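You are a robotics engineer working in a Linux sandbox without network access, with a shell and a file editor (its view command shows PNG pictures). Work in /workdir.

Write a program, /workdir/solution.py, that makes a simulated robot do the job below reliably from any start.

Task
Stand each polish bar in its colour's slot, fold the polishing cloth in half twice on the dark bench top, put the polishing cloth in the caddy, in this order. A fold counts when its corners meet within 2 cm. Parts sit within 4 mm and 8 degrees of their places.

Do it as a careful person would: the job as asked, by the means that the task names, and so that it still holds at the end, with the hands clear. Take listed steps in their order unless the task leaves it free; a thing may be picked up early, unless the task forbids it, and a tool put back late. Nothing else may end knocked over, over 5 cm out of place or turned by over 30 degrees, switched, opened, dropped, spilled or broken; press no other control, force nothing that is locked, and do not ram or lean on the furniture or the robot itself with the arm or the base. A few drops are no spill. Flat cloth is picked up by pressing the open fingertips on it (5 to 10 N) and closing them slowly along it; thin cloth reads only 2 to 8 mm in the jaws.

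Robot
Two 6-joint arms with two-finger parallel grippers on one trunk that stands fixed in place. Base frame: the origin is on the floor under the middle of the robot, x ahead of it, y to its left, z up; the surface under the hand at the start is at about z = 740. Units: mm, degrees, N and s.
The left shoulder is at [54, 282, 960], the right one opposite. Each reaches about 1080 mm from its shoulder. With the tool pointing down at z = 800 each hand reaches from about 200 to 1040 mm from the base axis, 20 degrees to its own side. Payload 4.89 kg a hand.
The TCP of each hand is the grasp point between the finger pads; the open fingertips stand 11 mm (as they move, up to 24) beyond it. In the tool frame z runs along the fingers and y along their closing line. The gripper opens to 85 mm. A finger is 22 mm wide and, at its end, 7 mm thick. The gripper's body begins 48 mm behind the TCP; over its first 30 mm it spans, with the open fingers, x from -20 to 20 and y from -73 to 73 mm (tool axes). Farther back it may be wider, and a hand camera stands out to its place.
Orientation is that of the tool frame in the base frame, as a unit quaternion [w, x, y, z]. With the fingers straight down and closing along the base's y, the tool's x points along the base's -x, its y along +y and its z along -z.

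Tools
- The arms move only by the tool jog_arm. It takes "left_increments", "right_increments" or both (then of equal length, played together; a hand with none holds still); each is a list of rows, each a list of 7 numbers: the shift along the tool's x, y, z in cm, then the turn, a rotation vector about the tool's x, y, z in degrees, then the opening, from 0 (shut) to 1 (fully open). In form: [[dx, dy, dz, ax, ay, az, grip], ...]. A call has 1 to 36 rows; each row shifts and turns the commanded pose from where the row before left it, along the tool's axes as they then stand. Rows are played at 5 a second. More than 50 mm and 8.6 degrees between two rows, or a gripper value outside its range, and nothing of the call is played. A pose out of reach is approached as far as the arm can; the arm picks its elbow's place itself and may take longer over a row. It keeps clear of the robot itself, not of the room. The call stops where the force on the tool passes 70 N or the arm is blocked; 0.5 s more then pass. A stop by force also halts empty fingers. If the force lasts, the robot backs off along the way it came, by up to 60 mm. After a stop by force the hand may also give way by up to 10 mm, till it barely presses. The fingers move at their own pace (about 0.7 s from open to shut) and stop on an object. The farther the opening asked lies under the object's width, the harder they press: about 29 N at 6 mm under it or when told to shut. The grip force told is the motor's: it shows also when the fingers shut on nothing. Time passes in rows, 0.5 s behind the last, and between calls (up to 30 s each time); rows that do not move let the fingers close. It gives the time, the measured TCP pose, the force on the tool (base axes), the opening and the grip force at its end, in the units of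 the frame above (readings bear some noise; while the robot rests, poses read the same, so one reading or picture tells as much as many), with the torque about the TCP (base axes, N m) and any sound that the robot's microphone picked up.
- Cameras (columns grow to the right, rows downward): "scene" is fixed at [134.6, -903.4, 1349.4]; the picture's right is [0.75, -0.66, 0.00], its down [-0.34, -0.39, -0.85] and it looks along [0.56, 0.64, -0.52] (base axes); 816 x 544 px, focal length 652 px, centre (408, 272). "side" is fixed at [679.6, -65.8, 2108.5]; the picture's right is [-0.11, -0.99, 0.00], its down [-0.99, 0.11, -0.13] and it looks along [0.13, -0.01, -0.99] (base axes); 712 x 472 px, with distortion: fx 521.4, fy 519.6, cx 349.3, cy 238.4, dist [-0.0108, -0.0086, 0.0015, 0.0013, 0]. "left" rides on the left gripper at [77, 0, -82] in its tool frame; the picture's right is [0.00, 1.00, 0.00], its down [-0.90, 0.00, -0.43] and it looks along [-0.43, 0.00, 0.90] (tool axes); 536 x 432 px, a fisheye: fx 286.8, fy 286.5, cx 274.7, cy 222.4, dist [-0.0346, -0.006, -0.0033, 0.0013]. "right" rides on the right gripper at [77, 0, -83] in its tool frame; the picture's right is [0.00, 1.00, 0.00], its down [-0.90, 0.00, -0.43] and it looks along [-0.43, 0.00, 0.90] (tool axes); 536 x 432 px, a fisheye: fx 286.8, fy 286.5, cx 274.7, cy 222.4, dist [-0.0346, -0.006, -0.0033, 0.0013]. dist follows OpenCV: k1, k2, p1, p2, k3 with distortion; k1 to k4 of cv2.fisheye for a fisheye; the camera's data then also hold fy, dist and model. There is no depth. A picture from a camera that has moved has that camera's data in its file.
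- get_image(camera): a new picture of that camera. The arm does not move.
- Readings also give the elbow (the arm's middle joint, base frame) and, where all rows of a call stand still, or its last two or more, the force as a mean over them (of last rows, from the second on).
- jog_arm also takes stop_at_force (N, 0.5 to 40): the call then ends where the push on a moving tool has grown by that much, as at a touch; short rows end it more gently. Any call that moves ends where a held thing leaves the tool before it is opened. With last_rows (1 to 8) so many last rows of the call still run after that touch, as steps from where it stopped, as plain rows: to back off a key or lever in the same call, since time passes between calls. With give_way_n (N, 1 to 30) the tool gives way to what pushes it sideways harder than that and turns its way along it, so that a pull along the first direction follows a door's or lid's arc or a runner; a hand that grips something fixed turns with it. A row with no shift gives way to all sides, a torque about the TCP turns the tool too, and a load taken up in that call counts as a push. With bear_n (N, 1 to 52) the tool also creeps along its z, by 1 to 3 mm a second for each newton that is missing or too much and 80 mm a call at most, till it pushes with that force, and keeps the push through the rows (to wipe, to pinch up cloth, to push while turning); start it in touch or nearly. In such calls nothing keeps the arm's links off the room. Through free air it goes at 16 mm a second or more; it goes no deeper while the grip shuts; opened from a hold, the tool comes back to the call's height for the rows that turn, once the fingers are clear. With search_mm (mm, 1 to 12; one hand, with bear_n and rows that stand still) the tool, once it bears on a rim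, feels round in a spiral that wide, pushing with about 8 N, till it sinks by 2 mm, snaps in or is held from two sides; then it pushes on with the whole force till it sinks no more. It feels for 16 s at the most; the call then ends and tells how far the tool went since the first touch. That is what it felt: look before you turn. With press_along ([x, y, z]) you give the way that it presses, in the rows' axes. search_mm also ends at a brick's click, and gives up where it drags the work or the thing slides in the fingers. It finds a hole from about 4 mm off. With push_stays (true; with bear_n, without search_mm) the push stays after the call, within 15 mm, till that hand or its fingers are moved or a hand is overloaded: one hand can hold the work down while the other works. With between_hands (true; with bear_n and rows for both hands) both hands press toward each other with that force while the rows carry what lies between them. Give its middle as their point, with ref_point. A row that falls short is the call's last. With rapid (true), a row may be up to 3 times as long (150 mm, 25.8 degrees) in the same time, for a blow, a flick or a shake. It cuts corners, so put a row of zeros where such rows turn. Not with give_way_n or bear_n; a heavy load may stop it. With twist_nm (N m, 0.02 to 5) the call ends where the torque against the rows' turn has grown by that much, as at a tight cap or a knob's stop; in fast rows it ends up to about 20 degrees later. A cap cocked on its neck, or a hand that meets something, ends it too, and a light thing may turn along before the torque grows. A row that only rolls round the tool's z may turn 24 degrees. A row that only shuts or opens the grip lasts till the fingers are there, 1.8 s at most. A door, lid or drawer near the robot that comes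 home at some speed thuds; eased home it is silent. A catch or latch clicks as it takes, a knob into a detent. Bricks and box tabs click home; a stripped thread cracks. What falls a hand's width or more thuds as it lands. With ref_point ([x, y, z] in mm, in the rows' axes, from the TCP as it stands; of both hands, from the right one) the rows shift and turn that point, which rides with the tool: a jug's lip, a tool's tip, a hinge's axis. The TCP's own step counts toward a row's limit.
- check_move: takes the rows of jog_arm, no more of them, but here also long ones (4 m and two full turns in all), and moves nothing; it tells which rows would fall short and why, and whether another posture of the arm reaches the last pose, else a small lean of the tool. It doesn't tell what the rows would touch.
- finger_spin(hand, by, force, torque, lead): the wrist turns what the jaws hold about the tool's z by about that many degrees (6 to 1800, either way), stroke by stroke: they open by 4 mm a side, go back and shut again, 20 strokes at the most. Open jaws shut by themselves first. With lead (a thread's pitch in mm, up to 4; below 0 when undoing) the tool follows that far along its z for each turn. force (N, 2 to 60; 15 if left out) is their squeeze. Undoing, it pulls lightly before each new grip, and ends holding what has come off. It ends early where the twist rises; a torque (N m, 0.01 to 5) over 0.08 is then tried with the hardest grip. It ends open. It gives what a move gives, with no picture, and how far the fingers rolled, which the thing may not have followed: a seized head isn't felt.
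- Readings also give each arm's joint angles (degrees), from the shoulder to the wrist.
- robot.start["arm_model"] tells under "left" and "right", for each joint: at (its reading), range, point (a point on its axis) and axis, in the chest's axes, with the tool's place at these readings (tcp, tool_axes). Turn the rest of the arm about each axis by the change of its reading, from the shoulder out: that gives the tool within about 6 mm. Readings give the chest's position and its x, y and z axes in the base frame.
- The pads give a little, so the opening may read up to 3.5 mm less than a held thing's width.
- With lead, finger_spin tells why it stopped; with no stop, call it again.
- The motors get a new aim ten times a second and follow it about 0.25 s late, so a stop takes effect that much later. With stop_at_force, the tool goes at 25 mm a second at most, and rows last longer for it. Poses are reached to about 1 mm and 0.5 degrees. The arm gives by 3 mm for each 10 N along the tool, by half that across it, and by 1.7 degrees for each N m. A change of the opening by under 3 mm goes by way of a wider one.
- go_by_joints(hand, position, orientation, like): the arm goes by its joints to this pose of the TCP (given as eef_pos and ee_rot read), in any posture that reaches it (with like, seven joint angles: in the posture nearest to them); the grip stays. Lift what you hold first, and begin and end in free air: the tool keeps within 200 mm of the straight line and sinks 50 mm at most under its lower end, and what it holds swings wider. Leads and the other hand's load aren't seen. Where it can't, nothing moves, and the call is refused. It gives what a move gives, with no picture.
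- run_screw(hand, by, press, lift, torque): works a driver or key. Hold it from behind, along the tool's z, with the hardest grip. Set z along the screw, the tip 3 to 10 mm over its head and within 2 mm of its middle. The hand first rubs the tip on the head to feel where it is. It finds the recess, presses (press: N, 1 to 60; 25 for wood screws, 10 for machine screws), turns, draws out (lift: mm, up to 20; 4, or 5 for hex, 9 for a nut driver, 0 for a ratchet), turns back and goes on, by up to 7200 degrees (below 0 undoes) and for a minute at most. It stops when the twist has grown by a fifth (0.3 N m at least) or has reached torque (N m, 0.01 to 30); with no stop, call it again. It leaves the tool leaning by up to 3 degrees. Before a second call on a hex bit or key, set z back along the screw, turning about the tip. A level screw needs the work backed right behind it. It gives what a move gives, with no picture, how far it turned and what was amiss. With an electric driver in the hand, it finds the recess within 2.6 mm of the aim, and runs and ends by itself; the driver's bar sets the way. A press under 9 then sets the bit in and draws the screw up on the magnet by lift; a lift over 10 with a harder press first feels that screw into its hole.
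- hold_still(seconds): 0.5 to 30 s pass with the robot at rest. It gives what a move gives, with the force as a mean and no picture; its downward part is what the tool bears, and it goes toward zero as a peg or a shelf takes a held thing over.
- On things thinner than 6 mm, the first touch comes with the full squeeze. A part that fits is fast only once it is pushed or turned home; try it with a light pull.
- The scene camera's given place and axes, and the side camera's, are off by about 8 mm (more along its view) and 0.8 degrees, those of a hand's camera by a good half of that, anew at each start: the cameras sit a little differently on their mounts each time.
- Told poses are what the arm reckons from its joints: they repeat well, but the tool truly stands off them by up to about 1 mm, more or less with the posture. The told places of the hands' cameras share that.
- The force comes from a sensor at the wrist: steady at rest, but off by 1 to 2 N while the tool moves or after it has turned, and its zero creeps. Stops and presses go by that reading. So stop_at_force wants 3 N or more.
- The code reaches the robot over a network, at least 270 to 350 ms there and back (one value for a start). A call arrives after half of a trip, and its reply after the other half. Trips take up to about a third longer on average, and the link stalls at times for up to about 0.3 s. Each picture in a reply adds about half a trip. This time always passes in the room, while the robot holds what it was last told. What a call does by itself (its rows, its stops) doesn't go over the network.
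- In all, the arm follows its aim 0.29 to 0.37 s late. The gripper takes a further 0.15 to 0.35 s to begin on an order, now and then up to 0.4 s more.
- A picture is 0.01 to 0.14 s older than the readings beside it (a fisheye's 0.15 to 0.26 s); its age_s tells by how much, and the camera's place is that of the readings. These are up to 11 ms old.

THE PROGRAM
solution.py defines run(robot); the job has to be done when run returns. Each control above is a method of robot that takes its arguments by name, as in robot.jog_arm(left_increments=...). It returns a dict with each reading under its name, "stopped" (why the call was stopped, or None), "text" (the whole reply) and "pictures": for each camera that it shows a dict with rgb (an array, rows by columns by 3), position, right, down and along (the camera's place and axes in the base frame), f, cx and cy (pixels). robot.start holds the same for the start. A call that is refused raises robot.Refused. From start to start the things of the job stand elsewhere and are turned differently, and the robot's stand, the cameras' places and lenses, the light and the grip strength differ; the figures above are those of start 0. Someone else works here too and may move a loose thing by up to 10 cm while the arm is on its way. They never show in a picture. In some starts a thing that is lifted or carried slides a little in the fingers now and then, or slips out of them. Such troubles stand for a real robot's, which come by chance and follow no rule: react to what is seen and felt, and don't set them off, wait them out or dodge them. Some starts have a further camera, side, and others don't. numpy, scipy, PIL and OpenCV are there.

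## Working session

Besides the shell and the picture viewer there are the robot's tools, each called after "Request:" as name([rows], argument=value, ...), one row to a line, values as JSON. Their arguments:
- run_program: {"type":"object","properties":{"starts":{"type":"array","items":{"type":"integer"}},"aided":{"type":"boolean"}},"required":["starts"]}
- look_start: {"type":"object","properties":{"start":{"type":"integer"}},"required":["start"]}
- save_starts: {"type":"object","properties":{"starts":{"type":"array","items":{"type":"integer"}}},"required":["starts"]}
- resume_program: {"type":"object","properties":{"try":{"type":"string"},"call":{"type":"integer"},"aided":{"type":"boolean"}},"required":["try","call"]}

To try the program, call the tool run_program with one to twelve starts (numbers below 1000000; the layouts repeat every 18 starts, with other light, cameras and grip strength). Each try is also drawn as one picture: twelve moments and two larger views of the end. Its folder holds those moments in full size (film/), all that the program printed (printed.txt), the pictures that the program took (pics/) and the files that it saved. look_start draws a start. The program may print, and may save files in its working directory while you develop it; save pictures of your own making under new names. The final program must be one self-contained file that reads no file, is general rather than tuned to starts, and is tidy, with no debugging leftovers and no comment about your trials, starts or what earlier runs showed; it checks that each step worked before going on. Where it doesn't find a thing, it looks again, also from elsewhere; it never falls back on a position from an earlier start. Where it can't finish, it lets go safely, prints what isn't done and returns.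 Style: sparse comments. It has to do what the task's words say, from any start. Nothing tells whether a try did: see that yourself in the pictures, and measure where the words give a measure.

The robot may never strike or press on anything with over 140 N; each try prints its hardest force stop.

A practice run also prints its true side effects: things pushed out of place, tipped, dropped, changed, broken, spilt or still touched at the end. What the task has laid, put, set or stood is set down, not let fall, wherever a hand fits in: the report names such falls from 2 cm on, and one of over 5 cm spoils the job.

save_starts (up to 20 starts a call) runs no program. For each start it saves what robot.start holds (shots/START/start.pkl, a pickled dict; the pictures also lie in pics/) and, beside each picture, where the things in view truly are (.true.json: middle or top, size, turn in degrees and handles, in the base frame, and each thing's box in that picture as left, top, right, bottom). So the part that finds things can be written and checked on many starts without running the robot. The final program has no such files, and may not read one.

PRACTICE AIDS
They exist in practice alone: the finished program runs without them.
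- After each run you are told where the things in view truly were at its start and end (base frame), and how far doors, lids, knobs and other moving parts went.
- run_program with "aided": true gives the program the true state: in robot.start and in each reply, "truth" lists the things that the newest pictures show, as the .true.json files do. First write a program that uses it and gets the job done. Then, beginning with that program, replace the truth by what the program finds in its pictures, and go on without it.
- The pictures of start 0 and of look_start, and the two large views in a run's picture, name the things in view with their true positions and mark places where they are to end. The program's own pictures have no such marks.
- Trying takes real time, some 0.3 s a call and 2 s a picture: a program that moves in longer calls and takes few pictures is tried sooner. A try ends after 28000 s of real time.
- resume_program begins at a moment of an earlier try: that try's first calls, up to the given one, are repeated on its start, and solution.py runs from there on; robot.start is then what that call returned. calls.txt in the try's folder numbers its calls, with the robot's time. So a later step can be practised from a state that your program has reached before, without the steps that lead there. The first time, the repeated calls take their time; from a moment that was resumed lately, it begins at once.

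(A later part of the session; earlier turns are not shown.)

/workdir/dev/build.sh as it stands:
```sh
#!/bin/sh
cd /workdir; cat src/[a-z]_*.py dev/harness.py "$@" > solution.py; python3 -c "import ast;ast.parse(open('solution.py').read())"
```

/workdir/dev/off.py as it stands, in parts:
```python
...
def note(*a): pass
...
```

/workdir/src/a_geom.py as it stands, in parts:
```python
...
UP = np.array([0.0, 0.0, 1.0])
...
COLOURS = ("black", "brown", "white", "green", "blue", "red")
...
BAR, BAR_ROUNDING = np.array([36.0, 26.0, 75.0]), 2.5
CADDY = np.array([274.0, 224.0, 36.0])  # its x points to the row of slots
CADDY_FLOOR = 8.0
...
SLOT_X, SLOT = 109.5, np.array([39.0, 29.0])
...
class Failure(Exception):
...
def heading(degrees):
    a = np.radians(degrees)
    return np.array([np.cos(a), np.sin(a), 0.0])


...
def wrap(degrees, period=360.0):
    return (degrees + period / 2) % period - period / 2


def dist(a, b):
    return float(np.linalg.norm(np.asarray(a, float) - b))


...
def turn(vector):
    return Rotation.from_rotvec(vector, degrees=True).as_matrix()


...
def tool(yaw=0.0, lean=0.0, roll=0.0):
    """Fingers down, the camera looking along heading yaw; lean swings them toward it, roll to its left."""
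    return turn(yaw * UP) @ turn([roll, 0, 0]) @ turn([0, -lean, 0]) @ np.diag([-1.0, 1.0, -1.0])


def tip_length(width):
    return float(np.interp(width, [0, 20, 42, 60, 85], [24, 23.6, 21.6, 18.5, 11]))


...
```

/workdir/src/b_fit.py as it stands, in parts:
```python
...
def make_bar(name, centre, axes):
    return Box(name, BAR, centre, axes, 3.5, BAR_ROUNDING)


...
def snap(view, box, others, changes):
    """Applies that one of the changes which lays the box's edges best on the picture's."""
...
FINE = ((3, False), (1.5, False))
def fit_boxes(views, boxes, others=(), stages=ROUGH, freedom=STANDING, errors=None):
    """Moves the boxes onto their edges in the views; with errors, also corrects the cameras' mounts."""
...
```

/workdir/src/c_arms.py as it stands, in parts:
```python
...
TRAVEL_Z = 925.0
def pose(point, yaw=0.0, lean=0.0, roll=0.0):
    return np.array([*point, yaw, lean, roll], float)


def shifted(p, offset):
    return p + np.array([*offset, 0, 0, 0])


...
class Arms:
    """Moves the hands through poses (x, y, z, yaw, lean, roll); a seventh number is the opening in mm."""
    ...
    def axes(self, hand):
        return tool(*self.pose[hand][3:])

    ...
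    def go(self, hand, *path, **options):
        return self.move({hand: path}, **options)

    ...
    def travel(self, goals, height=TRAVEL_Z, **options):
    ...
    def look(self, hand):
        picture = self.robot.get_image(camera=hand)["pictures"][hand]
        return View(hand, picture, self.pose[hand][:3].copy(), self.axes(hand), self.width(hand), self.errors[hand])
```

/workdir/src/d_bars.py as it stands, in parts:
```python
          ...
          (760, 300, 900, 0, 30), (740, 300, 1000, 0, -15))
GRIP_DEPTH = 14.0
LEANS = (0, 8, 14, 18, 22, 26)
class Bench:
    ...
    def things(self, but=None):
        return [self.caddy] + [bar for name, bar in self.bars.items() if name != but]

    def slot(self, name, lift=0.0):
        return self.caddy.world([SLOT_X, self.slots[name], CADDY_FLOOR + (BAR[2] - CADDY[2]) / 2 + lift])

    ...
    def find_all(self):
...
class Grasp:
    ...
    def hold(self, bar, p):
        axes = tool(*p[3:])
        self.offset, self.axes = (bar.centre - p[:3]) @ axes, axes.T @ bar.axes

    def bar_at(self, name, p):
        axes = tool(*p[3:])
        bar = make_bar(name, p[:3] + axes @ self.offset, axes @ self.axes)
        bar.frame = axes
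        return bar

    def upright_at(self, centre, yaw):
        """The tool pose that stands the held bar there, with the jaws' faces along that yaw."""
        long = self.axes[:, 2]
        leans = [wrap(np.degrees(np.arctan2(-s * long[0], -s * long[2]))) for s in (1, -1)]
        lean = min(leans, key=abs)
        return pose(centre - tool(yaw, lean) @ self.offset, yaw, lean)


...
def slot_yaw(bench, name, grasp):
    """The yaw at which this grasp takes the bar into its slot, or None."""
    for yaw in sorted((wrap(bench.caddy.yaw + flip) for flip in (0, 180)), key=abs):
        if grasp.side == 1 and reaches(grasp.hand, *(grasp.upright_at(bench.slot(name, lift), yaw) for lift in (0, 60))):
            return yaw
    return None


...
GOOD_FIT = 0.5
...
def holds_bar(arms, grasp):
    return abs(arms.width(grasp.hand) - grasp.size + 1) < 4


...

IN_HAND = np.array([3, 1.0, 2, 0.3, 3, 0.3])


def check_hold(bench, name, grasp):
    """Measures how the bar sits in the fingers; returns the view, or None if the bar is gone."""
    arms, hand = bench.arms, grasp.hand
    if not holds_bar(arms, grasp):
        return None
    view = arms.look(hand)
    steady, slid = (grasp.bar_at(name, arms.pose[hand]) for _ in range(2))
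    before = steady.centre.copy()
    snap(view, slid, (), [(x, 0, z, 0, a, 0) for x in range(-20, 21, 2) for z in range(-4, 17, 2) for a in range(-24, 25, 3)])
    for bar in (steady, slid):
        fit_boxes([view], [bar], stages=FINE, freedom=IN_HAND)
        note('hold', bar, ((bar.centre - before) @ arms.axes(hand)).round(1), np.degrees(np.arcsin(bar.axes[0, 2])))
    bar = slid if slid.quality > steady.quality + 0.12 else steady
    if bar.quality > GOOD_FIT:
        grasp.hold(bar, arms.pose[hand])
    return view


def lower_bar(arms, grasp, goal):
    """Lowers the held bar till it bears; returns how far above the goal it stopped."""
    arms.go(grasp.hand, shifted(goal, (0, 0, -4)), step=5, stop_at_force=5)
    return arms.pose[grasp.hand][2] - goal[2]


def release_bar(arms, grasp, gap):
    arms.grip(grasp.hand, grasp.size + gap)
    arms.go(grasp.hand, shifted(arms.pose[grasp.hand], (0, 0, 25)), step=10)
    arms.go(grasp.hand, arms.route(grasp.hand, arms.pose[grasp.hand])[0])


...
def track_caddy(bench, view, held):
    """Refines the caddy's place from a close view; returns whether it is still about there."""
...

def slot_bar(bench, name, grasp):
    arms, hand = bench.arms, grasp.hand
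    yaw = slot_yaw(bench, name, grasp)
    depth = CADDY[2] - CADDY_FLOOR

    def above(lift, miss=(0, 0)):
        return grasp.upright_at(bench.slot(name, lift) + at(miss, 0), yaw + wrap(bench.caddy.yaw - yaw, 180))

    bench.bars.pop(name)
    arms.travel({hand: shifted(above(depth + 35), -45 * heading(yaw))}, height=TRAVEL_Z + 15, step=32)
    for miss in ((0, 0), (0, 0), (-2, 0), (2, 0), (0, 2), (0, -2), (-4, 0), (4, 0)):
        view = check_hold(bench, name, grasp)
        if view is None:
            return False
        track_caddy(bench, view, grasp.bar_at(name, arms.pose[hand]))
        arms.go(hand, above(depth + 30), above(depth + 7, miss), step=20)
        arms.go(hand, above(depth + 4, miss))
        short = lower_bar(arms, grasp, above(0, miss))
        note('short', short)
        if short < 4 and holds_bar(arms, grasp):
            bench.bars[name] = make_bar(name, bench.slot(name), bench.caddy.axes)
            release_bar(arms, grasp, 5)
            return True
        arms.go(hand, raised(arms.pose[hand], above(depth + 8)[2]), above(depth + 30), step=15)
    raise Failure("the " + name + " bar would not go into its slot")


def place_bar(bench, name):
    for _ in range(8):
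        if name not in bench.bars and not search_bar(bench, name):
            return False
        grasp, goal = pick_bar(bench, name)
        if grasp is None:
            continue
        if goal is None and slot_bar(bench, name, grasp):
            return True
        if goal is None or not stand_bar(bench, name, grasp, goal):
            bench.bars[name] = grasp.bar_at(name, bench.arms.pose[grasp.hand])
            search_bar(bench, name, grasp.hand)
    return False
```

Request:
run_program(starts=[0,3,4,7,8,5], aided=true)

```text
start 0: the program ran to its end; ended at 136 s after 79 calls; force stops 0; side effects: kit brown is still touched; picture: runs/008_start0/film.png
truly, at the start (base frame, mm): black polish bar middle [759.0, -62.0, 777.0], turned 61.0 degrees; brown polish bar middle [698.0, -32.0, 777.0], turned 78.0 degrees; white polish bar middle [662.0, -262.0, 777.0], turned -132.0 degrees; green polish bar middle [814.0, 388.0, 778.0], turned 83.0 degrees; blue polish bar middle [822.0, -116.0, 777.0], turned 146.0 degrees; red polish bar middle [780.0, 7.0, 777.0], turned -92.0 degrees; polishing cloth middle [879.0, 285.0, 761.0], its own corners [[825.0, 374.0, 741.0], [832.0, 270.0, 743.0], [834.0, 236.0, 750.0], [983.0, 351.0, 741.0]], 25% lying open; dark bench top top [945.0, -40.0, 740.0], turned -90.0 degrees; caddy top [821.0, -370.0, 748.0], turned -90.0 degrees; caddy middle [844.0, -370.0, 758.0], turned -90.0 degrees; leaflet middle [1120.0, -308.0, 873.0], turned -88.0 degrees
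truly, at the end (base frame, mm): black polish bar middle [955.0, -282.0, 785.0], turned 90.0 degrees; brown polish bar middle [953.0, -318.0, 844.0], turned 90.0 degrees; white polish bar middle [662.0, -262.0, 777.0], turned -132.0 degrees; green polish bar middle [814.0, 388.0, 778.0], turned 83.0 degrees; blue polish bar middle [822.0, -116.0, 777.0], turned 146.0 degrees; red polish bar middle [780.0, 7.0, 777.0], turned -92.0 degrees; polishing cloth middle [879.0, 285.0, 761.0], its own corners [[825.0, 374.0, 741.0], [832.0, 270.0, 743.0], [834.0, 236.0, 750.0], [983.0, 351.0, 741.0]], 25% lying open; dark bench top top [945.0, -40.0, 740.0], turned -90.0 degrees; caddy top [821.0, -370.0, 748.0], turned -90.0 degrees; leaflet middle [1120.0, -308.0, 873.0], turned -88.0 degrees; caddy middle [844.0, -370.0, 758.0], turned -90.0 degrees
 923, in place_bar
    if goal is None and slot_bar(bench, name, grasp):
                        ~~~~~~~~^^^^^^^^^^^^^^^^^^^^
  File "solution.py", line 913, in slot_bar
    raise Failure("the " + name + " bar would not go into its slot")
<run_path>.Failure: the brown bar would not go into its slot

start 3: the program ran to its end; ended at 184 s after 104 calls; force stops 0; side effects: kit brown is still touched; picture: runs/008_start3/film.png
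truly, at the start (base frame, mm): black polish bar middle [669.0, -501.0, 777.0], turned 117.0 degrees; brown polish bar middle [846.0, 87.0, 777.0], turned -4.0 degrees; white polish bar middle [716.0, -254.0, 777.0], turned -52.0 degrees; green polish bar middle [793.0, 12.0, 777.0], turned -62.0 degrees; blue polish bar middle [636.0, -131.0, 777.0], turned 30.0 degrees; red polish bar middle [658.0, -67.0, 777.0], turned 143.0 degrees; polishing cloth middle [856.0, 296.0, 760.0], its own corners [[757.0, 335.0, 744.0], [830.0, 291.0, 742.0], [818.0, 233.0, 741.0], [909.0, 385.0, 741.0]], 23% lying open; dark bench top top [945.0, -90.0, 740.0], turned -90.0 degrees; caddy top [821.0, -420.0, 748.0], turned -90.0 degrees; caddy middle [844.0, -420.0, 758.0], turned -90.0 degrees
truly, at the end (base frame, mm): black polish bar middle [954.0, -333.0, 785.0], turned 90.0 degrees; brown polish bar middle [954.0, -367.0, 843.0], turned -90.0 degrees; white polish bar middle [953.0, -403.0, 785.0], turned -90.0 degrees; green polish bar middle [793.0, 12.0, 777.0], turned -62.0 degrees; blue polish bar middle [636.0, -131.0, 777.0], turned 30.0 degrees; red polish bar middle [658.0, -67.0, 777.0], turned 143.0 degrees; polishing cloth middle [856.0, 296.0, 760.0], its own corners [[757.0, 335.0, 744.0], [830.0, 291.0, 742.0], [818.0, 233.0, 741.0], [909.0, 385.0, 741.0]], 23% lying open; dark bench top top [945.0, -90.0, 740.0], turned -90.0 degrees; caddy top [821.0, -420.0, 748.0], turned -90.0 degrees; caddy middle [844.0, -420.0, 758.0], turned -90.0 degrees; leaflet middle [1165.0, -413.0, 873.0], turned -94.0 degrees
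 923, in place_bar
    if goal is None and slot_bar(bench, name, grasp):
                        ~~~~~~~~^^^^^^^^^^^^^^^^^^^^
  File "solution.py", line 913, in slot_bar
    raise Failure("the " + name + " bar would not go into its slot")
<run_path>.Failure: the brown bar would not go into its slot

start 4: the program ran to its end; ended at 134 s after 79 calls; force stops 0; side effects: kit brown is still touched; picture: runs/008_start4/film.png
truly, at the start (base frame, mm): black polish bar middle [909.0, -139.0, 777.0], turned -152.0 degrees; brown polish bar middle [709.0, -123.0, 777.0], turned -124.0 degrees; white polish bar middle [678.0, -184.0, 777.0], turned -103.0 degrees; green polish bar middle [737.0, 212.0, 777.0], turned -75.0 degrees; blue polish bar middle [745.0, -200.0, 777.0], turned 95.0 degrees; red polish bar middle [872.0, -31.0, 777.0], turned 158.0 degrees; polishing cloth middle [965.0, 299.0, 762.0], its own corners [[866.0, 330.0, 754.0], [924.0, 282.0, 743.0], [950.0, 212.0, 741.0], [1035.0, 391.0, 741.0]], 25% lying open; dark bench top top [945.0, -40.0, 740.0], turned -90.0 degrees; caddy top [821.0, -370.0, 748.0], turned -90.0 degrees; caddy middle [844.0, -370.0, 758.0], turned -90.0 degrees
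truly, at the end (base frame, mm): black polish bar middle [953.0, -283.0, 785.0], turned -90.0 degrees; brown polish bar middle [955.0, -318.0, 842.0], turned -90.0 degrees; white polish bar middle [678.0, -184.0, 777.0], turned -103.0 degrees; green polish bar middle [737.0, 212.0, 777.0], turned -75.0 degrees; blue polish bar middle [745.0, -200.0, 777.0], turned 95.0 degrees; red polish bar middle [872.0, -31.0, 777.0], turned 158.0 degrees; polishing cloth middle [965.0, 299.0, 762.0], its own corners [[866.0, 330.0, 754.0], [924.0, 282.0, 743.0], [950.0, 212.0, 741.0], [1035.0, 391.0, 741.0]], 25% lying open; dark bench top top [945.0, -40.0, 740.0], turned -90.0 degrees; caddy top [821.0, -370.0, 748.0], turned -90.0 degrees; caddy middle [844.0, -370.0, 758.0], turned -90.0 degrees; leaflet middle [1122.0, -380.0, 873.0], turned -92.0 degrees
 923, in place_bar
    if goal is None and slot_bar(bench, name, grasp):
                        ~~~~~~~~^^^^^^^^^^^^^^^^^^^^
  File "solution.py", line 913, in slot_bar
    raise Failure("the " + name + " bar would not go into its slot")
<run_path>.Failure: the brown bar would not go into its slot

start 7: the program ran to its end; ended at 179 s after 106 calls; force stops 0; side effects: kit brown is still touched; picture: runs/008_start7/film.png
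truly, at the start (base frame, mm): black polish bar middle [754.0, -264.0, 777.0], turned 171.0 degrees; brown polish bar middle [850.0, 307.0, 777.0], turned -156.0 degrees; white polish bar middle [702.0, -498.0, 777.0], turned -124.0 degrees; green polish bar middle [906.0, 99.0, 777.0], turned -115.0 degrees; blue polish bar middle [729.0, -134.0, 777.0], turned -2.0 degrees; red polish bar middle [720.0, -49.0, 777.0], turned -101.0 degrees; polishing cloth middle [991.0, 208.0, 760.0], its own corners [[898.0, 263.0, 742.0], [956.0, 196.0, 741.0], [940.0, 159.0, 741.0], [1078.0, 273.0, 741.0]], 22% lying open; dark bench top top [995.0, -90.0, 740.0], turned -90.0 degrees; caddy top [871.0, -420.0, 748.0], turned -90.0 degrees; caddy middle [894.0, -420.0, 758.0], turned -90.0 degrees
truly, at the end (base frame, mm): black polish bar middle [1005.0, -333.0, 785.0], turned 90.0 degrees; brown polish bar middle [1003.0, -368.0, 842.0], turned 90.0 degrees; white polish bar middle [1003.0, -403.0, 785.0], turned -90.0 degrees; green polish bar middle [906.0, 99.0, 777.0], turned -115.0 degrees; blue polish bar middle [729.0, -134.0, 777.0], turned -2.0 degrees; red polish bar middle [720.0, -49.0, 777.0], turned -101.0 degrees; polishing cloth middle [991.0, 208.0, 760.0], its own corners [[898.0, 263.0, 742.0], [956.0, 196.0, 741.0], [940.0, 159.0, 741.0], [1078.0, 273.0, 741.0]], 22% lying open; dark bench top top [995.0, -90.0, 740.0], turned -90.0 degrees; caddy top [871.0, -420.0, 748.0], turned -90.0 degrees; caddy middle [894.0, -420.0, 758.0], turned -90.0 degrees; leaflet middle [1211.0, -402.0, 873.0], turned -86.0 degrees
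 923, in place_bar
    if goal is None and slot_bar(bench, name, grasp):
                        ~~~~~~~~^^^^^^^^^^^^^^^^^^^^
  File "solution.py", line 913, in slot_bar
    raise Failure("the " + name + " bar would not go into its slot")
<run_path>.Failure: the brown bar would not go into its slot

start 8: the program ran to its end; ended at 129 s after 79 calls; force stops 0; side effects: kit brown is still touched; picture: runs/008_start8/film.png
truly, at the start (base frame, mm): black polish bar middle [815.0, -532.0, 777.0], turned 118.0 degrees; brown polish bar middle [903.0, -13.0, 777.0], turned -81.0 degrees; white polish bar middle [681.0, -385.0, 777.0], turned -18.0 degrees; green polish bar middle [707.0, 307.0, 777.0], turned 105.0 degrees; blue polish bar middle [661.0, -570.0, 777.0], turned 34.0 degrees; red polish bar middle [801.0, 410.0, 777.0], turned 70.0 degrees; polishing cloth middle [886.0, 261.0, 757.0], its own corners [[797.0, 323.0, 741.0], [864.0, 269.0, 746.0], [877.0, 194.0, 765.0], [935.0, 363.0, 741.0]], 26% lying open; dark bench top top [945.0, -90.0, 740.0], turned -90.0 degrees; caddy top [808.0, -212.0, 748.0], turned 90.0 degrees; caddy middle [785.0, -212.0, 758.0], turned 90.0 degrees
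truly, at the end (base frame, mm): black polish bar middle [675.0, -299.0, 785.0], turned 89.0 degrees; brown polish bar middle [674.0, -264.0, 843.0], turned -90.0 degrees; white polish bar middle [681.0, -385.0, 777.0], turned -18.0 degrees; green polish bar middle [707.0, 307.0, 777.0], turned 105.0 degrees; blue polish bar middle [661.0, -570.0, 777.0], turned 34.0 degrees; red polish bar middle [801.0, 410.0, 777.0], turned 70.0 degrees; polishing cloth middle [886.0, 261.0, 757.0], its own corners [[797.0, 323.0, 741.0], [864.0, 269.0, 746.0], [877.0, 194.0, 765.0], [935.0, 363.0, 741.0]], 26% lying open; dark bench top top [945.0, -90.0, 740.0], turned -90.0 degrees; caddy top [808.0, -212.0, 748.0], turned 90.0 degrees; caddy middle [785.0, -212.0, 758.0], turned 90.0 degrees; leaflet middle [1057.0, -273.0, 873.0], turned -91.0 degrees
 923, in place_bar
    if goal is None and slot_bar(bench, name, grasp):
                        ~~~~~~~~^^^^^^^^^^^^^^^^^^^^
  File "solution.py", line 913, in slot_bar
    raise Failure("the " + name + " bar would not go into its slot")
<run_path>.Failure: the brown bar would not go into its slot

start 5: the program ran to its end; ended at 181 s after 111 calls; force stops 0; side effects: kit brown is still touched; picture: runs/008_start5/film.png
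truly, at the start (base frame, mm): black polish bar middle [883.0, -148.0, 777.0], turned -102.0 degrees; brown polish bar middle [898.0, 139.0, 777.0], turned -57.0 degrees; white polish bar middle [674.0, -477.0, 777.0], turned 108.0 degrees; green polish bar middle [681.0, 137.0, 777.0], turned 131.0 degrees; blue polish bar middle [860.0, 80.0, 777.0], turned 168.0 degrees; red polish bar middle [673.0, 15.0, 777.0], turned 43.0 degrees; polishing cloth middle [945.0, 347.0, 759.0], its own corners [[850.0, 388.0, 745.0], [921.0, 354.0, 741.0], [929.0, 275.0, 755.0], [1031.0, 448.0, 741.0]], 27% lying open; dark bench top top [945.0, 10.0, 740.0], turned -90.0 degrees; caddy top [821.0, -320.0, 748.0], turned -90.0 degrees; caddy middle [844.0, -320.0, 758.0], turned -90.0 degrees
truly, at the end (base frame, mm): black polish bar middle [953.0, -232.0, 785.0], turned -90.0 degrees; brown polish bar middle [952.0, -268.0, 844.0], turned -90.0 degrees; white polish bar middle [953.0, -303.0, 785.0], turned 90.0 degrees; green polish bar middle [681.0, 137.0, 777.0], turned 131.0 degrees; blue polish bar middle [860.0, 80.0, 777.0], turned 168.0 degrees; red polish bar middle [673.0, 15.0, 777.0], turned 43.0 degrees; polishing cloth middle [945.0, 347.0, 759.0], its own corners [[850.0, 388.0, 745.0], [921.0, 354.0, 741.0], [929.0, 275.0, 755.0], [1031.0, 448.0, 741.0]], 27% lying open; dark bench top top [945.0, 10.0, 740.0], turned -90.0 degrees; caddy top [821.0, -320.0, 748.0], turned -90.0 degrees; caddy middle [844.0, -320.0, 758.0], turned -90.0 degrees; leaflet middle [1119.0, -347.0, 873.0], turned -86.0 degrees
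 923, in place_bar
    if goal is None and slot_bar(bench, name, grasp):
                        ~~~~~~~~^^^^^^^^^^^^^^^^^^^^
  File "solution.py", line 913, in slot_bar
    raise Failure("the " + name + " bar would not go into its slot")
<run_path>.Failure: the brown bar would not go into its slot
```

```bash
cd /workdir; for s in 0 4 8 3 7 5; do echo $s $(grep '# short' runs/008_start$s/log.txt | awk '{print $3}'); done; sed -n '/===== brown/,$p' runs/008_start0/log.txt | grep -v look | cut -c1-170 | head -30
```

```text
0 0.29 7.68 5.52 27.01 5.00 27.38 28.16 29.28 27.72
4 1.78 10.65 10.70 28.96 10.21 29.31 29.78 29.43 29.59
8 0.21 25.58 12.97 28.02 29.47 28.07 28.01 28.28 28.09
3 -0.54 1.33 7.57 6.74 27.67 29.81 6.96 29.81 29.31 29.61
7 0.19 2.10 14.77 14.41 28.35 14.35 28.66 29.01 29.11 28.69
5 1.08 29.65 1.68 28.57 27.51 28.48 27.29 27.63 27.89 27.89 27.16
   # ===== brown
[33] t=66/102 r n=11 p=[696.0,-29.5,888.3] F=[-0.4,0.4,-0.4] w=69.9 gf=0.1  
   # refit brown[698.1, -30.9, 777.5] yaw167.0 q1.00 E[0.1, 1.1, 0.5],-1.0,tilt0 brown[698.0, -30.8, 777.5] yaw167.1 q0.96 E[0.0, 1.2, 0.5],-0.9,tilt0
[35] t=68/106 r n=3 p=[695.3,-30.6,854.2] F=[0.3,0.1,-0.6] w=41.6 gf=0.0  
[36] t=70/108 r n=6 p=[695.6,-29.9,827.6] F=[0.5,0.1,0.3] w=41.6 gf=0.1 {'stop_at_force': 8} 
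[37] t=72/111 r n=1 p=[695.9,-29.5,827.7] F=[0.3,-0.5,0.8] w=26.0 gf=28.8  
[38] t=74/114 r n=4 p=[695.5,-30.9,886.9] F=[0.1,0.8,-1.2] w=26.0 gf=29.0  
[39] t=78/120 r n=16 p=[906.2,-315.8,897.9] F=[0.0,0.2,-0.8] w=26.0 gf=29.3  
   # hold brown[907.4, -314.8, 849.6] yaw-179.7 q0.85 E[-1.6, 1.2, 1.6],0.3,tilt1 [1.1, 1.1, -2.2] -1.01
   # hold brown[907.4, -314.8, 849.6] yaw-179.7 q0.85 E[-1.6, 1.2, 1.6],0.3,tilt1 [1.1, 1.1, -2.2] -1.01
   # caddy wood[842.7, -368.7, 758.0] yaw-0.1 q0.91 E[-1.3, 1.3, 0.0],-0.1,tilt0 wood[843.4, -369.3, 758.0] yaw-0.2 q0.88 E[-0.6, 0.7, 0.0],-0.2,tilt0
[41] t=81/126 r n=5 p=[952.3,-318.0,868.2] F=[0.0,0.2,-0.7] w=26.0 gf=28.7  
[42] t=82/128 r n=1 p=[951.5,-317.3,865.8] F=[0.4,-0.2,-0.4] w=26.0 gf=28.4  
[43] t=85/131 r n=8 p=[952.2,-317.6,841.5] F=[-0.3,-0.1,0.4] w=26.0 gf=28.8 {'stop_at_force': 5} stopped in row 8 (right hand): the force on the tool changed by as muc
   # short 7.68
[44] t=86/134 r n=4 p=[952.2,-317.6,891.1] F=[-0.7,0.0,-1.1] w=26.0 gf=29.3  
   # hold brown[953.7, -317.2, 840.5] yaw-179.4 q0.77 E[-0.3, 0.8, -0.5],0.6,tilt2 [-1.3, -0.5, 2.4] 0.96
   # hold brown[953.7, -317.2, 840.5] yaw-179.4 q0.77 E[-0.3, 0.8, -0.5],0.6,tilt2 [-1.3, -0.5, 2.4] 0.96
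   # caddy wood[843.1, -369.2, 758.0] yaw-0.2 q0.81 E[-0.9, 0.8, 0.0],-0.2,tilt0 wood[842.7, -368.7, 758.0] yaw-0.1 q0.91 E[-1.3, 1.3, 0.0],-0.1,tilt0
[46] t=89/139 r n=3 p=[950.5,-317.9,871.4] F=[-0.3,-0.5,-1.0] w=26.0 gf=29.0  
[47] t=90/140 r n=1 p=[950.5,-317.8,867.9] F=[0.1,0.2,-0.4] w=26.0 gf=29.0  
[48] t=93/145 r n=8 p=[950.5,-317.2,841.6] F=[-0.5,-0.3,-0.5] w=26.0 gf=28.2 {'stop_at_force': 5} stopped in row 8 (right hand): the force on the tool changed by as muc
   # short 5.52
[49] t=95/147 r n=5 p=[950.5,-317.7,894.1] F=[-0.2,-0.2,-2.6] w=26.0 gf=28.5  
   # hold brown[953.2, -317.3, 843.0] yaw180.0 q0.77 E[0.2, 0.7, -1.0],-0.0,tilt1 [-0.3, -0.1, 0.6] 0.32
   # hold brown[953.2, -317.3, 843.0] yaw180.0 q0.77 E[0.2, 0.7, -1.0],-0.0,tilt1 [-0.3, -0.1, 0.6] 0.32
   # caddy wood[843.3, -369.1, 758.0] yaw-0.3 q0.88 E[-0.7, 0.9, 0.0],-0.3,tilt0 wood[843.1, -369.2, 758.0] yaw-0.2 q0.81 E[-0.9, 0.8, 0.0],-0.2,tilt0
[51] t=97/151 r n=3 p=[948.4,-318.0,872.3] F=[-1.1,-0.1,-1.6] w=26.0 gf=29.5  
[52] t=98/153 r n=1 p=[948.3,-317.7,868.2] F=[-0.9,-0.3,-1.6] w=26.0 gf=28.4  
[53] t=100/155 r n=8 p=[948.2,-317.7,863.6] F=[-0.3,-0.3,-0.3] w=26.0 gf=29.0 {'stop_at_force': 5} stopped in row 3 (right hand): the force on the tool changed by as muc
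```

```bash
cd /workdir; sed -n '/===== white/,$p' runs/008_start5/log.txt | grep -E 'hold|caddy|short|stop_at|====' | sed 's/stopped in row.*//; s/wood.* wood/&/' | cut -c1-125 | head -44; sed -n '/===== brown/,$p' runs/008_start8/log.txt | grep -E 'hold|caddy|short|stop_at' | cut -c1-125 | head -12
```

```text
   # ===== white
[36] t=66/110 r n=6 p=[672.5,-477.5,819.0] F=[0.0,-0.5,0.1] w=42.2 gf=0.0 {'stop_at_force': 8} 
   # hold white[906.8, -303.2, 851.6] yaw0.1 q0.98 E[-1.2, -0.2, 1.6],0.1,tilt1 [1.3, -0.6, -2.2] -2.22
   # hold white[906.7, -303.2, 851.7] yaw0.1 q0.96 E[-1.3, -0.2, 1.7],0.1,tilt1 [1.4, -0.6, -2.2] -2.25
   # caddy wood[843.9, -320.5, 758.0] yaw-0.1 q0.98 E[-0.1, -0.5, 0.0],-0.1,tilt0 wood[843.3, -320.3, 758.0] yaw-0.2 q0.85 E[
[43] t=80/131 r n=8 p=[954.5,-302.2,855.5] F=[0.0,-0.5,0.1] w=25.8 gf=37.6 {'stop_at_force': 5} 
   # short 29.65
   # hold white[954.3, -303.2, 843.3] yaw0.3 q0.94 E[-0.7, -0.2, 1.3],0.3,tilt2 [-0.4, 0.5, 0.4] -0.01
   # hold white[954.3, -303.2, 843.3] yaw0.3 q0.94 E[-0.7, -0.2, 1.3],0.3,tilt2 [-0.4, 0.5, 0.4] -0.01
   # caddy wood[843.7, -320.2, 758.0] yaw-0.2 q0.98 E[-0.3, -0.2, 0.0],-0.2,tilt0 wood[843.9, -320.5, 758.0] yaw-0.1 q0.98 E[
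[48] t=87/143 r n=8 p=[954.0,-302.5,827.9] F=[-0.1,0.1,1.2] w=25.8 gf=37.4 {'stop_at_force': 5} 
   # short 1.68
   # ===== brown
[55] t=99/159 l n=6 p=[898.8,139.9,818.6] F=[0.0,-1.1,-0.1] w=52.4 gf=0.0 {'stop_at_force': 8} 
   # hold brown[780.1, 159.3, 823.1] yaw-134.7 q1.00 E[0.1, 0.3, 0.1],0.3,tilt1 [-0.5, 0.3, -0.4] 0.14
   # hold brown[780.1, 159.3, 823.1] yaw-134.7 q1.00 E[0.1, 0.3, 0.1],0.3,tilt1 [-0.5, 0.3, -0.4] 0.14
[61] t=109/175 l n=3 p=[780.5,160.5,819.2] F=[-0.1,0.3,-0.4] w=36.0 gf=38.1 {'stop_at_force': 5} 
[68] t=122/190 r n=5 p=[778.6,158.0,820.5] F=[-0.3,-0.2,0.7] w=42.5 gf=0.0 {'stop_at_force': 8} 
   # hold brown[910.1, -267.1, 850.9] yaw-179.3 q0.69 E[-0.9, -0.1, 0.9],0.7,tilt1 [0.7, -0.1, -0.3] 1.70
   # hold brown[907.8, -267.0, 852.8] yaw-179.2 q0.73 E[-3.2, -0.0, 2.8],0.8,tilt1 [2.7, -0.0, -2.5] -1.38
   # caddy wood[843.7, -320.3, 758.0] yaw-0.2 q0.90 E[-0.3, -0.3, 0.0],-0.2,tilt0 wood[843.7, -320.2, 758.0] yaw-0.2 q0.98 E[
[75] t=135/209 r n=8 p=[951.1,-268.0,856.1] F=[0.0,0.2,0.4] w=25.8 gf=37.7 {'stop_at_force': 5} 
   # short 28.57
   # hold brown[955.4, -268.9, 841.7] yaw-179.8 q0.96 E[1.4, 0.1, -0.3],0.2,tilt2 [-2.1, -0.5, 2.0] -0.46
   # hold brown[953.2, -268.5, 843.2] yaw-179.2 q0.85 E[-0.8, 0.5, 1.2],0.8,tilt2 [-0.2, -0.1, 0.1] -3.22
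   # caddy wood[843.8, -320.1, 758.0] yaw-0.2 q0.91 E[-0.2, -0.1, 0.0],-0.2,tilt0 wood[843.7, -320.3, 758.0] yaw-0.2 q0.90 E[
[80] t=142/221 r n=8 p=[948.1,-267.6,856.7] F=[0.3,0.1,0.1] w=25.8 gf=38.3 {'stop_at_force': 5} 
   # short 27.51
   # hold brown[952.5, -268.2, 843.9] yaw-179.9 q0.96 E[0.5, -0.2, -0.1],0.1,tilt1 [0.4, 0.1, -0.6] 0.50
   # hold brown[950.6, -268.0, 845.3] yaw-179.7 q0.96 E[-1.4, 0.0, 1.3],0.3,tilt1 [2.1, 0.4, -2.3] -2.31
   # caddy wood[843.8, -320.3, 758.0] yaw-0.2 q0.91 E[-0.2, -0.3, 0.0],-0.2,tilt0 wood[843.8, -320.1, 758.0] yaw-0.2 q0.91 E[
[85] t=148/232 r n=8 p=[947.4,-267.5,857.1] F=[-1.1,-0.4,0.1] w=25.8 gf=38.0 {'stop_at_force': 5} 
   # short 28.48
   # hold brown[953.3, -268.6, 843.1] yaw-179.8 q0.96 E[0.3, -0.6, -0.9],0.2,tilt2 [0.1, 0.3, 0.4] 0.08
   # hold brown[953.3, -268.6, 843.1] yaw-179.8 q0.96 E[0.3, -0.6, -0.9],0.2,tilt2 [0.1, 0.3, 0.4] 0.08
   # caddy wood[843.6, -320.1, 758.0] yaw-0.3 q0.89 E[-0.4, -0.1, 0.0],-0.3,tilt0 wood[843.8, -320.3, 758.0] yaw-0.2 q0.91 E[
[90] t=154/243 r n=8 p=[951.0,-267.7,856.3] F=[0.3,0.1,1.1] w=25.8 gf=38.1 {'stop_at_force': 5} 
   # short 27.29
   # hold brown[952.8, -268.4, 842.8] yaw-179.8 q0.96 E[0.8, -0.4, -0.2],0.2,tilt1 [0.4, 0.1, 0.0] 0.15
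   # hold brown[951.6, -268.3, 843.2] yaw-179.5 q0.92 E[-0.4, -0.3, 0.2],0.5,tilt1 [1.5, 0.3, -0.5] -2.32
   # caddy wood[843.6, -319.9, 758.0] yaw-0.3 q0.87 E[-0.4, 0.1, 0.0],-0.3,tilt0 wood[843.6, -320.1, 758.0] yaw-0.3 q0.89 E[-
[95] t=160/256 r n=8 p=[949.7,-266.0,856.7] F=[-0.8,-0.4,0.5] w=25.8 gf=37.5 {'stop_at_force': 5} 
   # short 27.63
   # hold brown[953.3, -268.6, 843.3] yaw179.4 q0.96 E[1.3, -0.6, -0.7],0.4,tilt2 [-0.5, -0.4, -0.2] -0.50
[36] t=68/100 r n=6 p=[899.9,-13.6,818.6] F=[-0.1,0.0,0.0] w=42.2 gf=0.1 {'stop_at_force': 8} 
   # hold brown[630.2, -263.6, 846.3] yaw-0.2 q0.77 E[0.2, 0.4, -1.7],0.8,tilt0 [0.5, 0.3, 1.3] 0.95
   # hold brown[630.3, -263.7, 850.7] yaw-0.5 q0.69 E[0.3, 0.3, 2.7],0.5,tilt0 [-0.7, 0.3, -2.9] -4.34
   # caddy wood[785.2, -211.4, 758.0] yaw179.9 q0.93 E[0.2, 0.6, 0.0],-0.1,tilt0 wood[784.8, -212.2, 758.0] yaw179.6 q0.90 E[
[43] t=81/117 r n=8 p=[671.4,-263.9,854.3] F=[-0.4,-0.1,0.4] w=25.8 gf=41.0 {'stop_at_force': 5} stopped in row 4 (right hand
   # short 25.58
   # hold brown[675.5, -263.9, 843.2] yaw0.3 q0.79 E[0.5, 0.1, -2.8],0.3,tilt1 [0.0, -0.3, 0.3] 0.09
   # hold brown[672.5, -264.4, 848.8] yaw0.2 q0.79 E[-2.5, -0.4, 2.8],0.2,tilt1 [1.4, -0.8, -5.9] -3.98
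   # caddy wood[784.7, -212.3, 758.0] yaw179.6 q0.84 E[-0.3, -0.3, 0.0],-0.4,tilt0 wood[785.2, -211.4, 758.0] yaw179.9 q0.93 
[48] t=88/129 r n=8 p=[670.2,-264.0,842.0] F=[0.5,-0.7,0.7] w=25.8 gf=40.7 {'stop_at_force': 5} stopped in row 6 (right hand)
   # short 12.97
   # hold brown[674.6, -263.9, 843.4] yaw-0.2 q0.71 E[0.6, 0.1, -2.6],-0.2,tilt1 [-0.3, 0.2, 0.2] -0.19
```

```bash
cd /workdir; python3 - <<'EOF'
s=open('src/d_bars.py').read()
s=s.replace("GRIP_DEPTH = 14.0","GRIP_DEPTH = 15.0")
old=s[s.index("IN_HAND = "):s.index("def lower_bar")]
new='''def check_hold(bench, name, grasp):
    """Measures how the bar sits in the fingers; returns the view, or None if the bar is gone."""
    arms, hand = bench.arms, grasp.hand
    if not holds_bar(arms, grasp):
        return None
    view = arms.look(hand)
    steady, slid = (grasp.bar_at(name, arms.pose[hand]) for _ in range(2))
    before = steady.centre.copy()
    snap(view, slid, (), [(x, 0, z, 0, a, 0) for x in range(-20, 21, 2) for z in range(-4, 17, 2) for a in range(-24, 25, 3)])
    fit_boxes([view], [steady], stages=FINE, freedom=np.array([2, 1, 0, 0, 0, 0]))
    fit_boxes([view], [slid], stages=FINE, freedom=np.array([2, 1, 2, 0, 2, 0]))
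    for bar in (steady, slid):
        note('hold', bar, ((bar.centre - before) @ arms.axes(hand)).round(1), np.degrees(np.arcsin(bar.axes[0, 2])))
    bar = slid if slid.quality > steady.quality + 0.2 else steady
    if bar.quality > GOOD_FIT:
        grasp.hold(bar, arms.pose[hand])
    return view


'''
s=s.replace(old,new)
old=s[s.index("def lower_bar"):s.index("def release_bar")]
s=s.replace(old,'')
s=s.replace("    lower_bar(arms, grasp, goal)\n","    arms.go(hand, shifted(goal, (0, 0, -4)), step=5, stop_at_force=5)\n")
old=s[s.index("def slot_bar"):s.index("def place_bar")]
new='''def tipped(p, pivot, degrees):
    """The pose swung about its closing line through the pivot."""
    swing = turn(-degrees * heading(p[3] + 90))
    return pose(pivot + swing @ (p[:3] - pivot), p[3], p[4] + degrees)


def slot_bar(bench, name, grasp):
    """Takes the held bar into its slot, its near edge first, as far as the fingers fit between its neighbours."""
    arms, hand = bench.arms, grasp.hand
    yaw, depth = slot_yaw(bench, name, grasp), CADDY[2] - CADDY_FLOOR
    bench.bars.pop(name)
    crowded = any(dist(bar.centre, bench.slot(name)) < 50 for bar in bench.bars.values())

    def above(lift, ahead=0.0, aside=0.0):
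        angle = yaw + wrap(bench.caddy.yaw - yaw, 180)
        return grasp.upright_at(bench.slot(name, lift) + ahead * heading(angle) + aside * heading(angle + 90), angle)

    arms.travel({hand: above(depth + 35, -45)}, height=TRAVEL_Z + 15, step=32)
    for aside in (0, 0, 1.5, -1.5, 0, 3, -3):
        view = check_hold(bench, name, grasp)
        if view is None:
            return False
        track_caddy(bench, view, grasp.bar_at(name, arms.pose[hand]))
        entered = above(depth - 6, -2, aside)
        edge = bench.slot(name, depth - BAR[2] / 2) - SLOT[0] / 2 * heading(entered[3])
        tilted, inward = tipped(entered, edge, 14), 8 * heading(entered[3])
        fingertips = above(0)[:3] + tip_length(grasp.size) * tool(*above(0)[3:])[:, 2]
        lift = max(bench.slot(name, BAR[2] / 2)[2] - 2 - fingertips[2], 0) if crowded else -3
        arms.go(hand, shifted(tilted, inward + 35 * UP), shifted(tilted, inward + 14 * UP), step=20)
        arms.go(hand, shifted(tilted, inward), tilted, tipped(entered, edge, 7), entered, above(lift, 0, aside), step=5, spin=3, stop_at_force=7)
        short = arms.pose[hand][2] - above(0)[2]
        note('short', short, lift)
        if short < depth - 11 and holds_bar(arms, grasp):
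            bench.bars[name] = make_bar(name, bench.slot(name), bench.caddy.axes)
            release_bar(arms, grasp, 4.5)
            return True
        arms.go(hand, shifted(arms.pose[hand], 25 * UP), above(depth + 30), step=15)
    raise Failure("the " + name + " bar would not go into its slot")


'''
s=s.replace(old,new)
open('src/d_bars.py','w').write(s)
EOF
cat > dev/m1.py <<'EOF'
def main(robot):
    arms = Arms(robot); bench = Bench(arms)
    bench.find_all()
    note(*bench.things(), arms.errors)
    for name in COLOURS:
        note('=====', name)
        note(name, place_bar(bench, name))
        arms.look('right')
EOF
dev/build.sh dev/m1.py
```

```text
(no output)
```

Request:
run_program(starts=[0,7,8,5,12,16], aided=true)

```text
start 0: the program ran to its end; ended at 228 s after 115 calls; force stops 0; side effects: none; picture: runs/009_start0/film.png
truly, at the start (base frame, mm): black polish bar middle [759.0, -62.0, 777.0], turned 61.0 degrees; brown polish bar middle [698.0, -32.0, 777.0], turned 78.0 degrees; white polish bar middle [662.0, -262.0, 777.0], turned -132.0 degrees; green polish bar middle [814.0, 388.0, 778.0], turned 83.0 degrees; blue polish bar middle [822.0, -116.0, 777.0], turned 146.0 degrees; red polish bar middle [780.0, 7.0, 777.0], turned -92.0 degrees; polishing cloth middle [879.0, 285.0, 761.0], its own corners [[825.0, 374.0, 741.0], [832.0, 270.0, 743.0], [834.0, 236.0, 750.0], [983.0, 351.0, 741.0]], 25% lying open; dark bench top top [945.0, -40.0, 740.0], turned -90.0 degrees; caddy top [821.0, -370.0, 748.0], turned -90.0 degrees; caddy middle [844.0, -370.0, 758.0], turned -90.0 degrees; leaflet middle [1120.0, -308.0, 873.0], turned -88.0 degrees
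truly, at the end (base frame, mm): black polish bar middle [948.0, -285.0, 785.0], turned 90.0 degrees; brown polish bar middle [948.0, -319.0, 785.0], turned 89.0 degrees; white polish bar middle [947.0, -354.0, 785.0], turned -90.0 degrees; green polish bar middle [947.0, -390.0, 785.0], turned 90.0 degrees; blue polish bar middle [946.0, -424.0, 785.0], turned 89.0 degrees; red polish bar middle [947.0, -460.0, 785.0], turned -90.0 degrees; polishing cloth middle [879.0, 285.0, 761.0], its own corners [[826.0, 376.0, 741.0], [832.0, 270.0, 743.0], [834.0, 236.0, 750.0], [983.0, 351.0, 741.0]], 25% lying open; dark bench top top [945.0, -40.0, 740.0], turned -90.0 degrees; caddy top [814.0, -370.0, 748.0], turned -90.0 degrees; caddy middle [837.0, -370.0, 758.0], turned -90.0 degrees; leaflet middle [1120.0, -308.0, 873.0], turned -88.0 degrees

start 7: the program ran to its end; ended at 247 s after 132 calls; force stops 0; side effects: none; picture: runs/009_start7/film.png
truly, at the start (base frame, mm): black polish bar middle [754.0, -264.0, 777.0], turned 171.0 degrees; brown polish bar middle [850.0, 307.0, 777.0], turned -156.0 degrees; white polish bar middle [702.0, -498.0, 777.0], turned -124.0 degrees; green polish bar middle [906.0, 99.0, 777.0], turned -115.0 degrees; blue polish bar middle [729.0, -134.0, 777.0], turned -2.0 degrees; red polish bar middle [720.0, -49.0, 777.0], turned -101.0 degrees; polishing cloth middle [991.0, 208.0, 760.0], its own corners [[898.0, 263.0, 742.0], [956.0, 196.0, 741.0], [940.0, 159.0, 741.0], [1078.0, 273.0, 741.0]], 22% lying open; dark bench top top [995.0, -90.0, 740.0], turned -90.0 degrees; caddy top [871.0, -420.0, 748.0], turned -90.0 degrees; caddy middle [894.0, -420.0, 758.0], turned -90.0 degrees
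truly, at the end (base frame, mm): black polish bar middle [997.0, -334.0, 785.0], turned 89.0 degrees; brown polish bar middle [997.0, -369.0, 785.0], turned 89.0 degrees; white polish bar middle [996.0, -403.0, 785.0], turned -90.0 degrees; green polish bar middle [995.0, -439.0, 785.0], turned -91.0 degrees; blue polish bar middle [996.0, -474.0, 785.0], turned -91.0 degrees; red polish bar middle [995.0, -509.0, 785.0], turned -90.0 degrees; polishing cloth middle [991.0, 208.0, 760.0], its own corners [[898.0, 263.0, 742.0], [956.0, 196.0, 741.0], [940.0, 159.0, 741.0], [1078.0, 273.0, 741.0]], 22% lying open; dark bench top top [995.0, -90.0, 740.0], turned -90.0 degrees; caddy top [862.0, -420.0, 748.0], turned -91.0 degrees; caddy middle [885.0, -420.0, 758.0], turned -91.0 degrees; leaflet middle [1211.0, -402.0, 873.0], turned -86.0 degrees

start 8: the program ran to its end; ended at 338 s after 187 calls; force stops 0; side effects: kit black on the floor; picture: runs/009_start8/film.png
truly, at the start (base frame, mm): black polish bar middle [815.0, -532.0, 777.0], turned 118.0 degrees; brown polish bar middle [903.0, -13.0, 777.0], turned -81.0 degrees; white polish bar middle [681.0, -385.0, 777.0], turned -18.0 degrees; green polish bar middle [707.0, 307.0, 777.0], turned 105.0 degrees; blue polish bar middle [661.0, -570.0, 777.0], turned 34.0 degrees; red polish bar middle [801.0, 410.0, 777.0], turned 70.0 degrees; polishing cloth middle [886.0, 261.0, 757.0], its own corners [[797.0, 323.0, 741.0], [864.0, 269.0, 746.0], [877.0, 194.0, 765.0], [935.0, 363.0, 741.0]], 26% lying open; dark bench top top [945.0, -90.0, 740.0], turned -90.0 degrees; caddy top [808.0, -212.0, 748.0], turned 90.0 degrees; caddy middle [785.0, -212.0, 758.0], turned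 90.0 degrees
truly, at the end (base frame, mm): black polish bar middle [254.0, -298.0, 18.0], turned 90.0 degrees; brown polish bar middle [671.0, -264.0, 785.0], turned -90.0 degrees; white polish bar middle [671.0, -229.0, 785.0], turned -90.0 degrees; green polish bar middle [671.0, -194.0, 785.0], turned 90.0 degrees; blue polish bar middle [670.0, -159.0, 785.0], turned 90.0 degrees; red polish bar middle [670.0, -124.0, 785.0], turned 90.0 degrees; polishing cloth middle [886.0, 261.0, 757.0], its own corners [[797.0, 323.0, 741.0], [864.0, 269.0, 746.0], [877.0, 194.0, 765.0], [935.0, 363.0, 741.0]], 26% lying open; dark bench top top [945.0, -90.0, 740.0], turned -90.0 degrees; caddy top [803.0, -211.0, 748.0], turned 90.0 degrees; caddy middle [780.0, -211.0, 758.0], turned 90.0 degrees; leaflet middle [1057.0, -273.0, 873.0], turned -91.0 degrees

start 5: the program ran to its end; ended at 222 s after 115 calls; force stops 0; side effects: none; picture: runs/009_start5/film.png
truly, at the start (base frame, mm): black polish bar middle [883.0, -148.0, 777.0], turned -102.0 degrees; brown polish bar middle [898.0, 139.0, 777.0], turned -57.0 degrees; white polish bar middle [674.0, -477.0, 777.0], turned 108.0 degrees; green polish bar middle [681.0, 137.0, 777.0], turned 131.0 degrees; blue polish bar middle [860.0, 80.0, 777.0], turned 168.0 degrees; red polish bar middle [673.0, 15.0, 777.0], turned 43.0 degrees; polishing cloth middle [945.0, 347.0, 759.0], its own corners [[850.0, 388.0, 745.0], [921.0, 354.0, 741.0], [929.0, 275.0, 755.0], [1031.0, 448.0, 741.0]], 27% lying open; dark bench top top [945.0, 10.0, 740.0], turned -90.0 degrees; caddy top [821.0, -320.0, 748.0], turned -90.0 degrees; caddy middle [844.0, -320.0, 758.0], turned -90.0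 degrees
truly, at the end (base frame, mm): black polish bar middle [947.0, -234.0, 785.0], turned -91.0 degrees; brown polish bar middle [947.0, -269.0, 785.0], turned -91.0 degrees; white polish bar middle [946.0, -304.0, 785.0], turned 89.0 degrees; green polish bar middle [946.0, -338.0, 785.0], turned 89.0 degrees; blue polish bar middle [946.0, -373.0, 785.0], turned 89.0 degrees; red polish bar middle [945.0, -408.0, 785.0], turned 89.0 degrees; polishing cloth middle [945.0, 347.0, 759.0], its own corners [[850.0, 388.0, 745.0], [921.0, 354.0, 741.0], [929.0, 275.0, 755.0], [1031.0, 448.0, 741.0]], 27% lying open; dark bench top top [945.0, 10.0, 740.0], turned -90.0 degrees; caddy top [813.0, -319.0, 748.0], turned -91.0 degrees; leaflet middle [1119.0, -347.0, 873.0], turned -86.0 degrees; caddy middle [836.0, -319.0, 758.0], turned -91.0 degrees

start 12: the program ran to its end; ended at 341 s after 174 calls; force stops 0; side effects: none; picture: runs/009_start12/film.png
truly, at the start (base frame, mm): black polish bar middle [697.0, -39.0, 777.0], turned 99.0 degrees; brown polish bar middle [877.0, 118.0, 777.0], turned -165.0 degrees; white polish bar middle [644.0, -233.0, 777.0], turned -18.0 degrees; green polish bar middle [769.0, 483.0, 777.0], turned 172.0 degrees; blue polish bar middle [763.0, 123.0, 777.0], turned 106.0 degrees; red polish bar middle [915.0, 187.0, 777.0], turned 103.0 degrees; polishing cloth middle [949.0, 301.0, 760.0], its own corners [[869.0, 365.0, 748.0], [929.0, 310.0, 741.0], [901.0, 261.0, 741.0], [1022.0, 372.0, 744.0]], 22% lying open; dark bench top top [945.0, 10.0, 740.0], turned -90.0 degrees; caddy top [821.0, -320.0, 748.0], turned -90.0 degrees; caddy middle [844.0, -320.0, 758.0], turned -90.0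 degrees
truly, at the end (base frame, mm): black polish bar middle [951.0, -234.0, 785.0], turned 90.0 degrees; brown polish bar middle [950.0, -267.0, 785.0], turned 89.0 degrees; white polish bar middle [950.0, -303.0, 785.0], turned -91.0 degrees; green polish bar middle [950.0, -339.0, 785.0], turned 90.0 degrees; blue polish bar middle [950.0, -372.0, 785.0], turned 90.0 degrees; red polish bar middle [950.0, -408.0, 785.0], turned 90.0 degrees; polishing cloth middle [949.0, 301.0, 760.0], its own corners [[869.0, 365.0, 748.0], [929.0, 310.0, 741.0], [901.0, 261.0, 741.0], [1022.0, 372.0, 744.0]], 22% lying open; dark bench top top [945.0, 10.0, 740.0], turned -90.0 degrees; caddy top [816.0, -320.0, 748.0], turned -90.0 degrees; caddy middle [839.0, -320.0, 758.0], turned -90.0 degrees; leaflet middle [1128.0, -173.0, 873.0], turned -94.0 degrees

start 16: the program ran to its end; ended at 260 s after 130 calls; force stops 0; side effects: none; picture: runs/009_start16/film.png
truly, at the start (base frame, mm): black polish bar middle [776.0, -475.0, 777.0], turned -166.0 degrees; brown polish bar middle [864.0, 198.0, 777.0], turned -122.0 degrees; white polish bar middle [833.0, -171.0, 777.0], turned 80.0 degrees; green polish bar middle [693.0, 261.0, 777.0], turned -17.0 degrees; blue polish bar middle [788.0, -5.0, 777.0], turned 3.0 degrees; red polish bar middle [936.0, 135.0, 777.0], turned 48.0 degrees; polishing cloth middle [894.0, 278.0, 762.0], its own corners [[834.0, 371.0, 741.0], [872.0, 290.0, 742.0], [862.0, 252.0, 773.0], [1020.0, 308.0, 741.0]], 25% lying open; dark bench top top [945.0, 10.0, 740.0], turned -90.0 degrees; caddy top [821.0, -320.0, 748.0], turned -90.0 degrees; caddy middle [844.0, -320.0, 758.0], turned -90.0 degrees
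truly, at the end (base frame, mm): black polish bar middle [950.0, -228.0, 786.0], turned -90.0 degrees; brown polish bar middle [948.0, -265.0, 786.0], turned -89.0 degrees; white polish bar middle [950.0, -300.0, 785.0], turned 90.0 degrees; green polish bar middle [950.0, -335.0, 785.0], turned -90.0 degrees; blue polish bar middle [951.0, -370.0, 785.0], turned -90.0 degrees; red polish bar middle [951.0, -405.0, 785.0], turned 90.0 degrees; polishing cloth middle [915.0, -161.0, 773.0], its own corners [[813.0, -78.0, 744.0], [876.0, -104.0, 743.0], [919.0, -232.0, 828.0], [987.0, -172.0, 742.0]], 23% lying open; dark bench top top [945.0, 10.0, 740.0], turned -90.0 degrees; caddy top [816.0, -318.0, 748.0], turned -90.0 degrees; caddy middle [839.0, -318.0, 758.0], turned -90.0 degrees; leaflet middle [1131.0, -207.0, 873.0], turned -100.0 degrees
```

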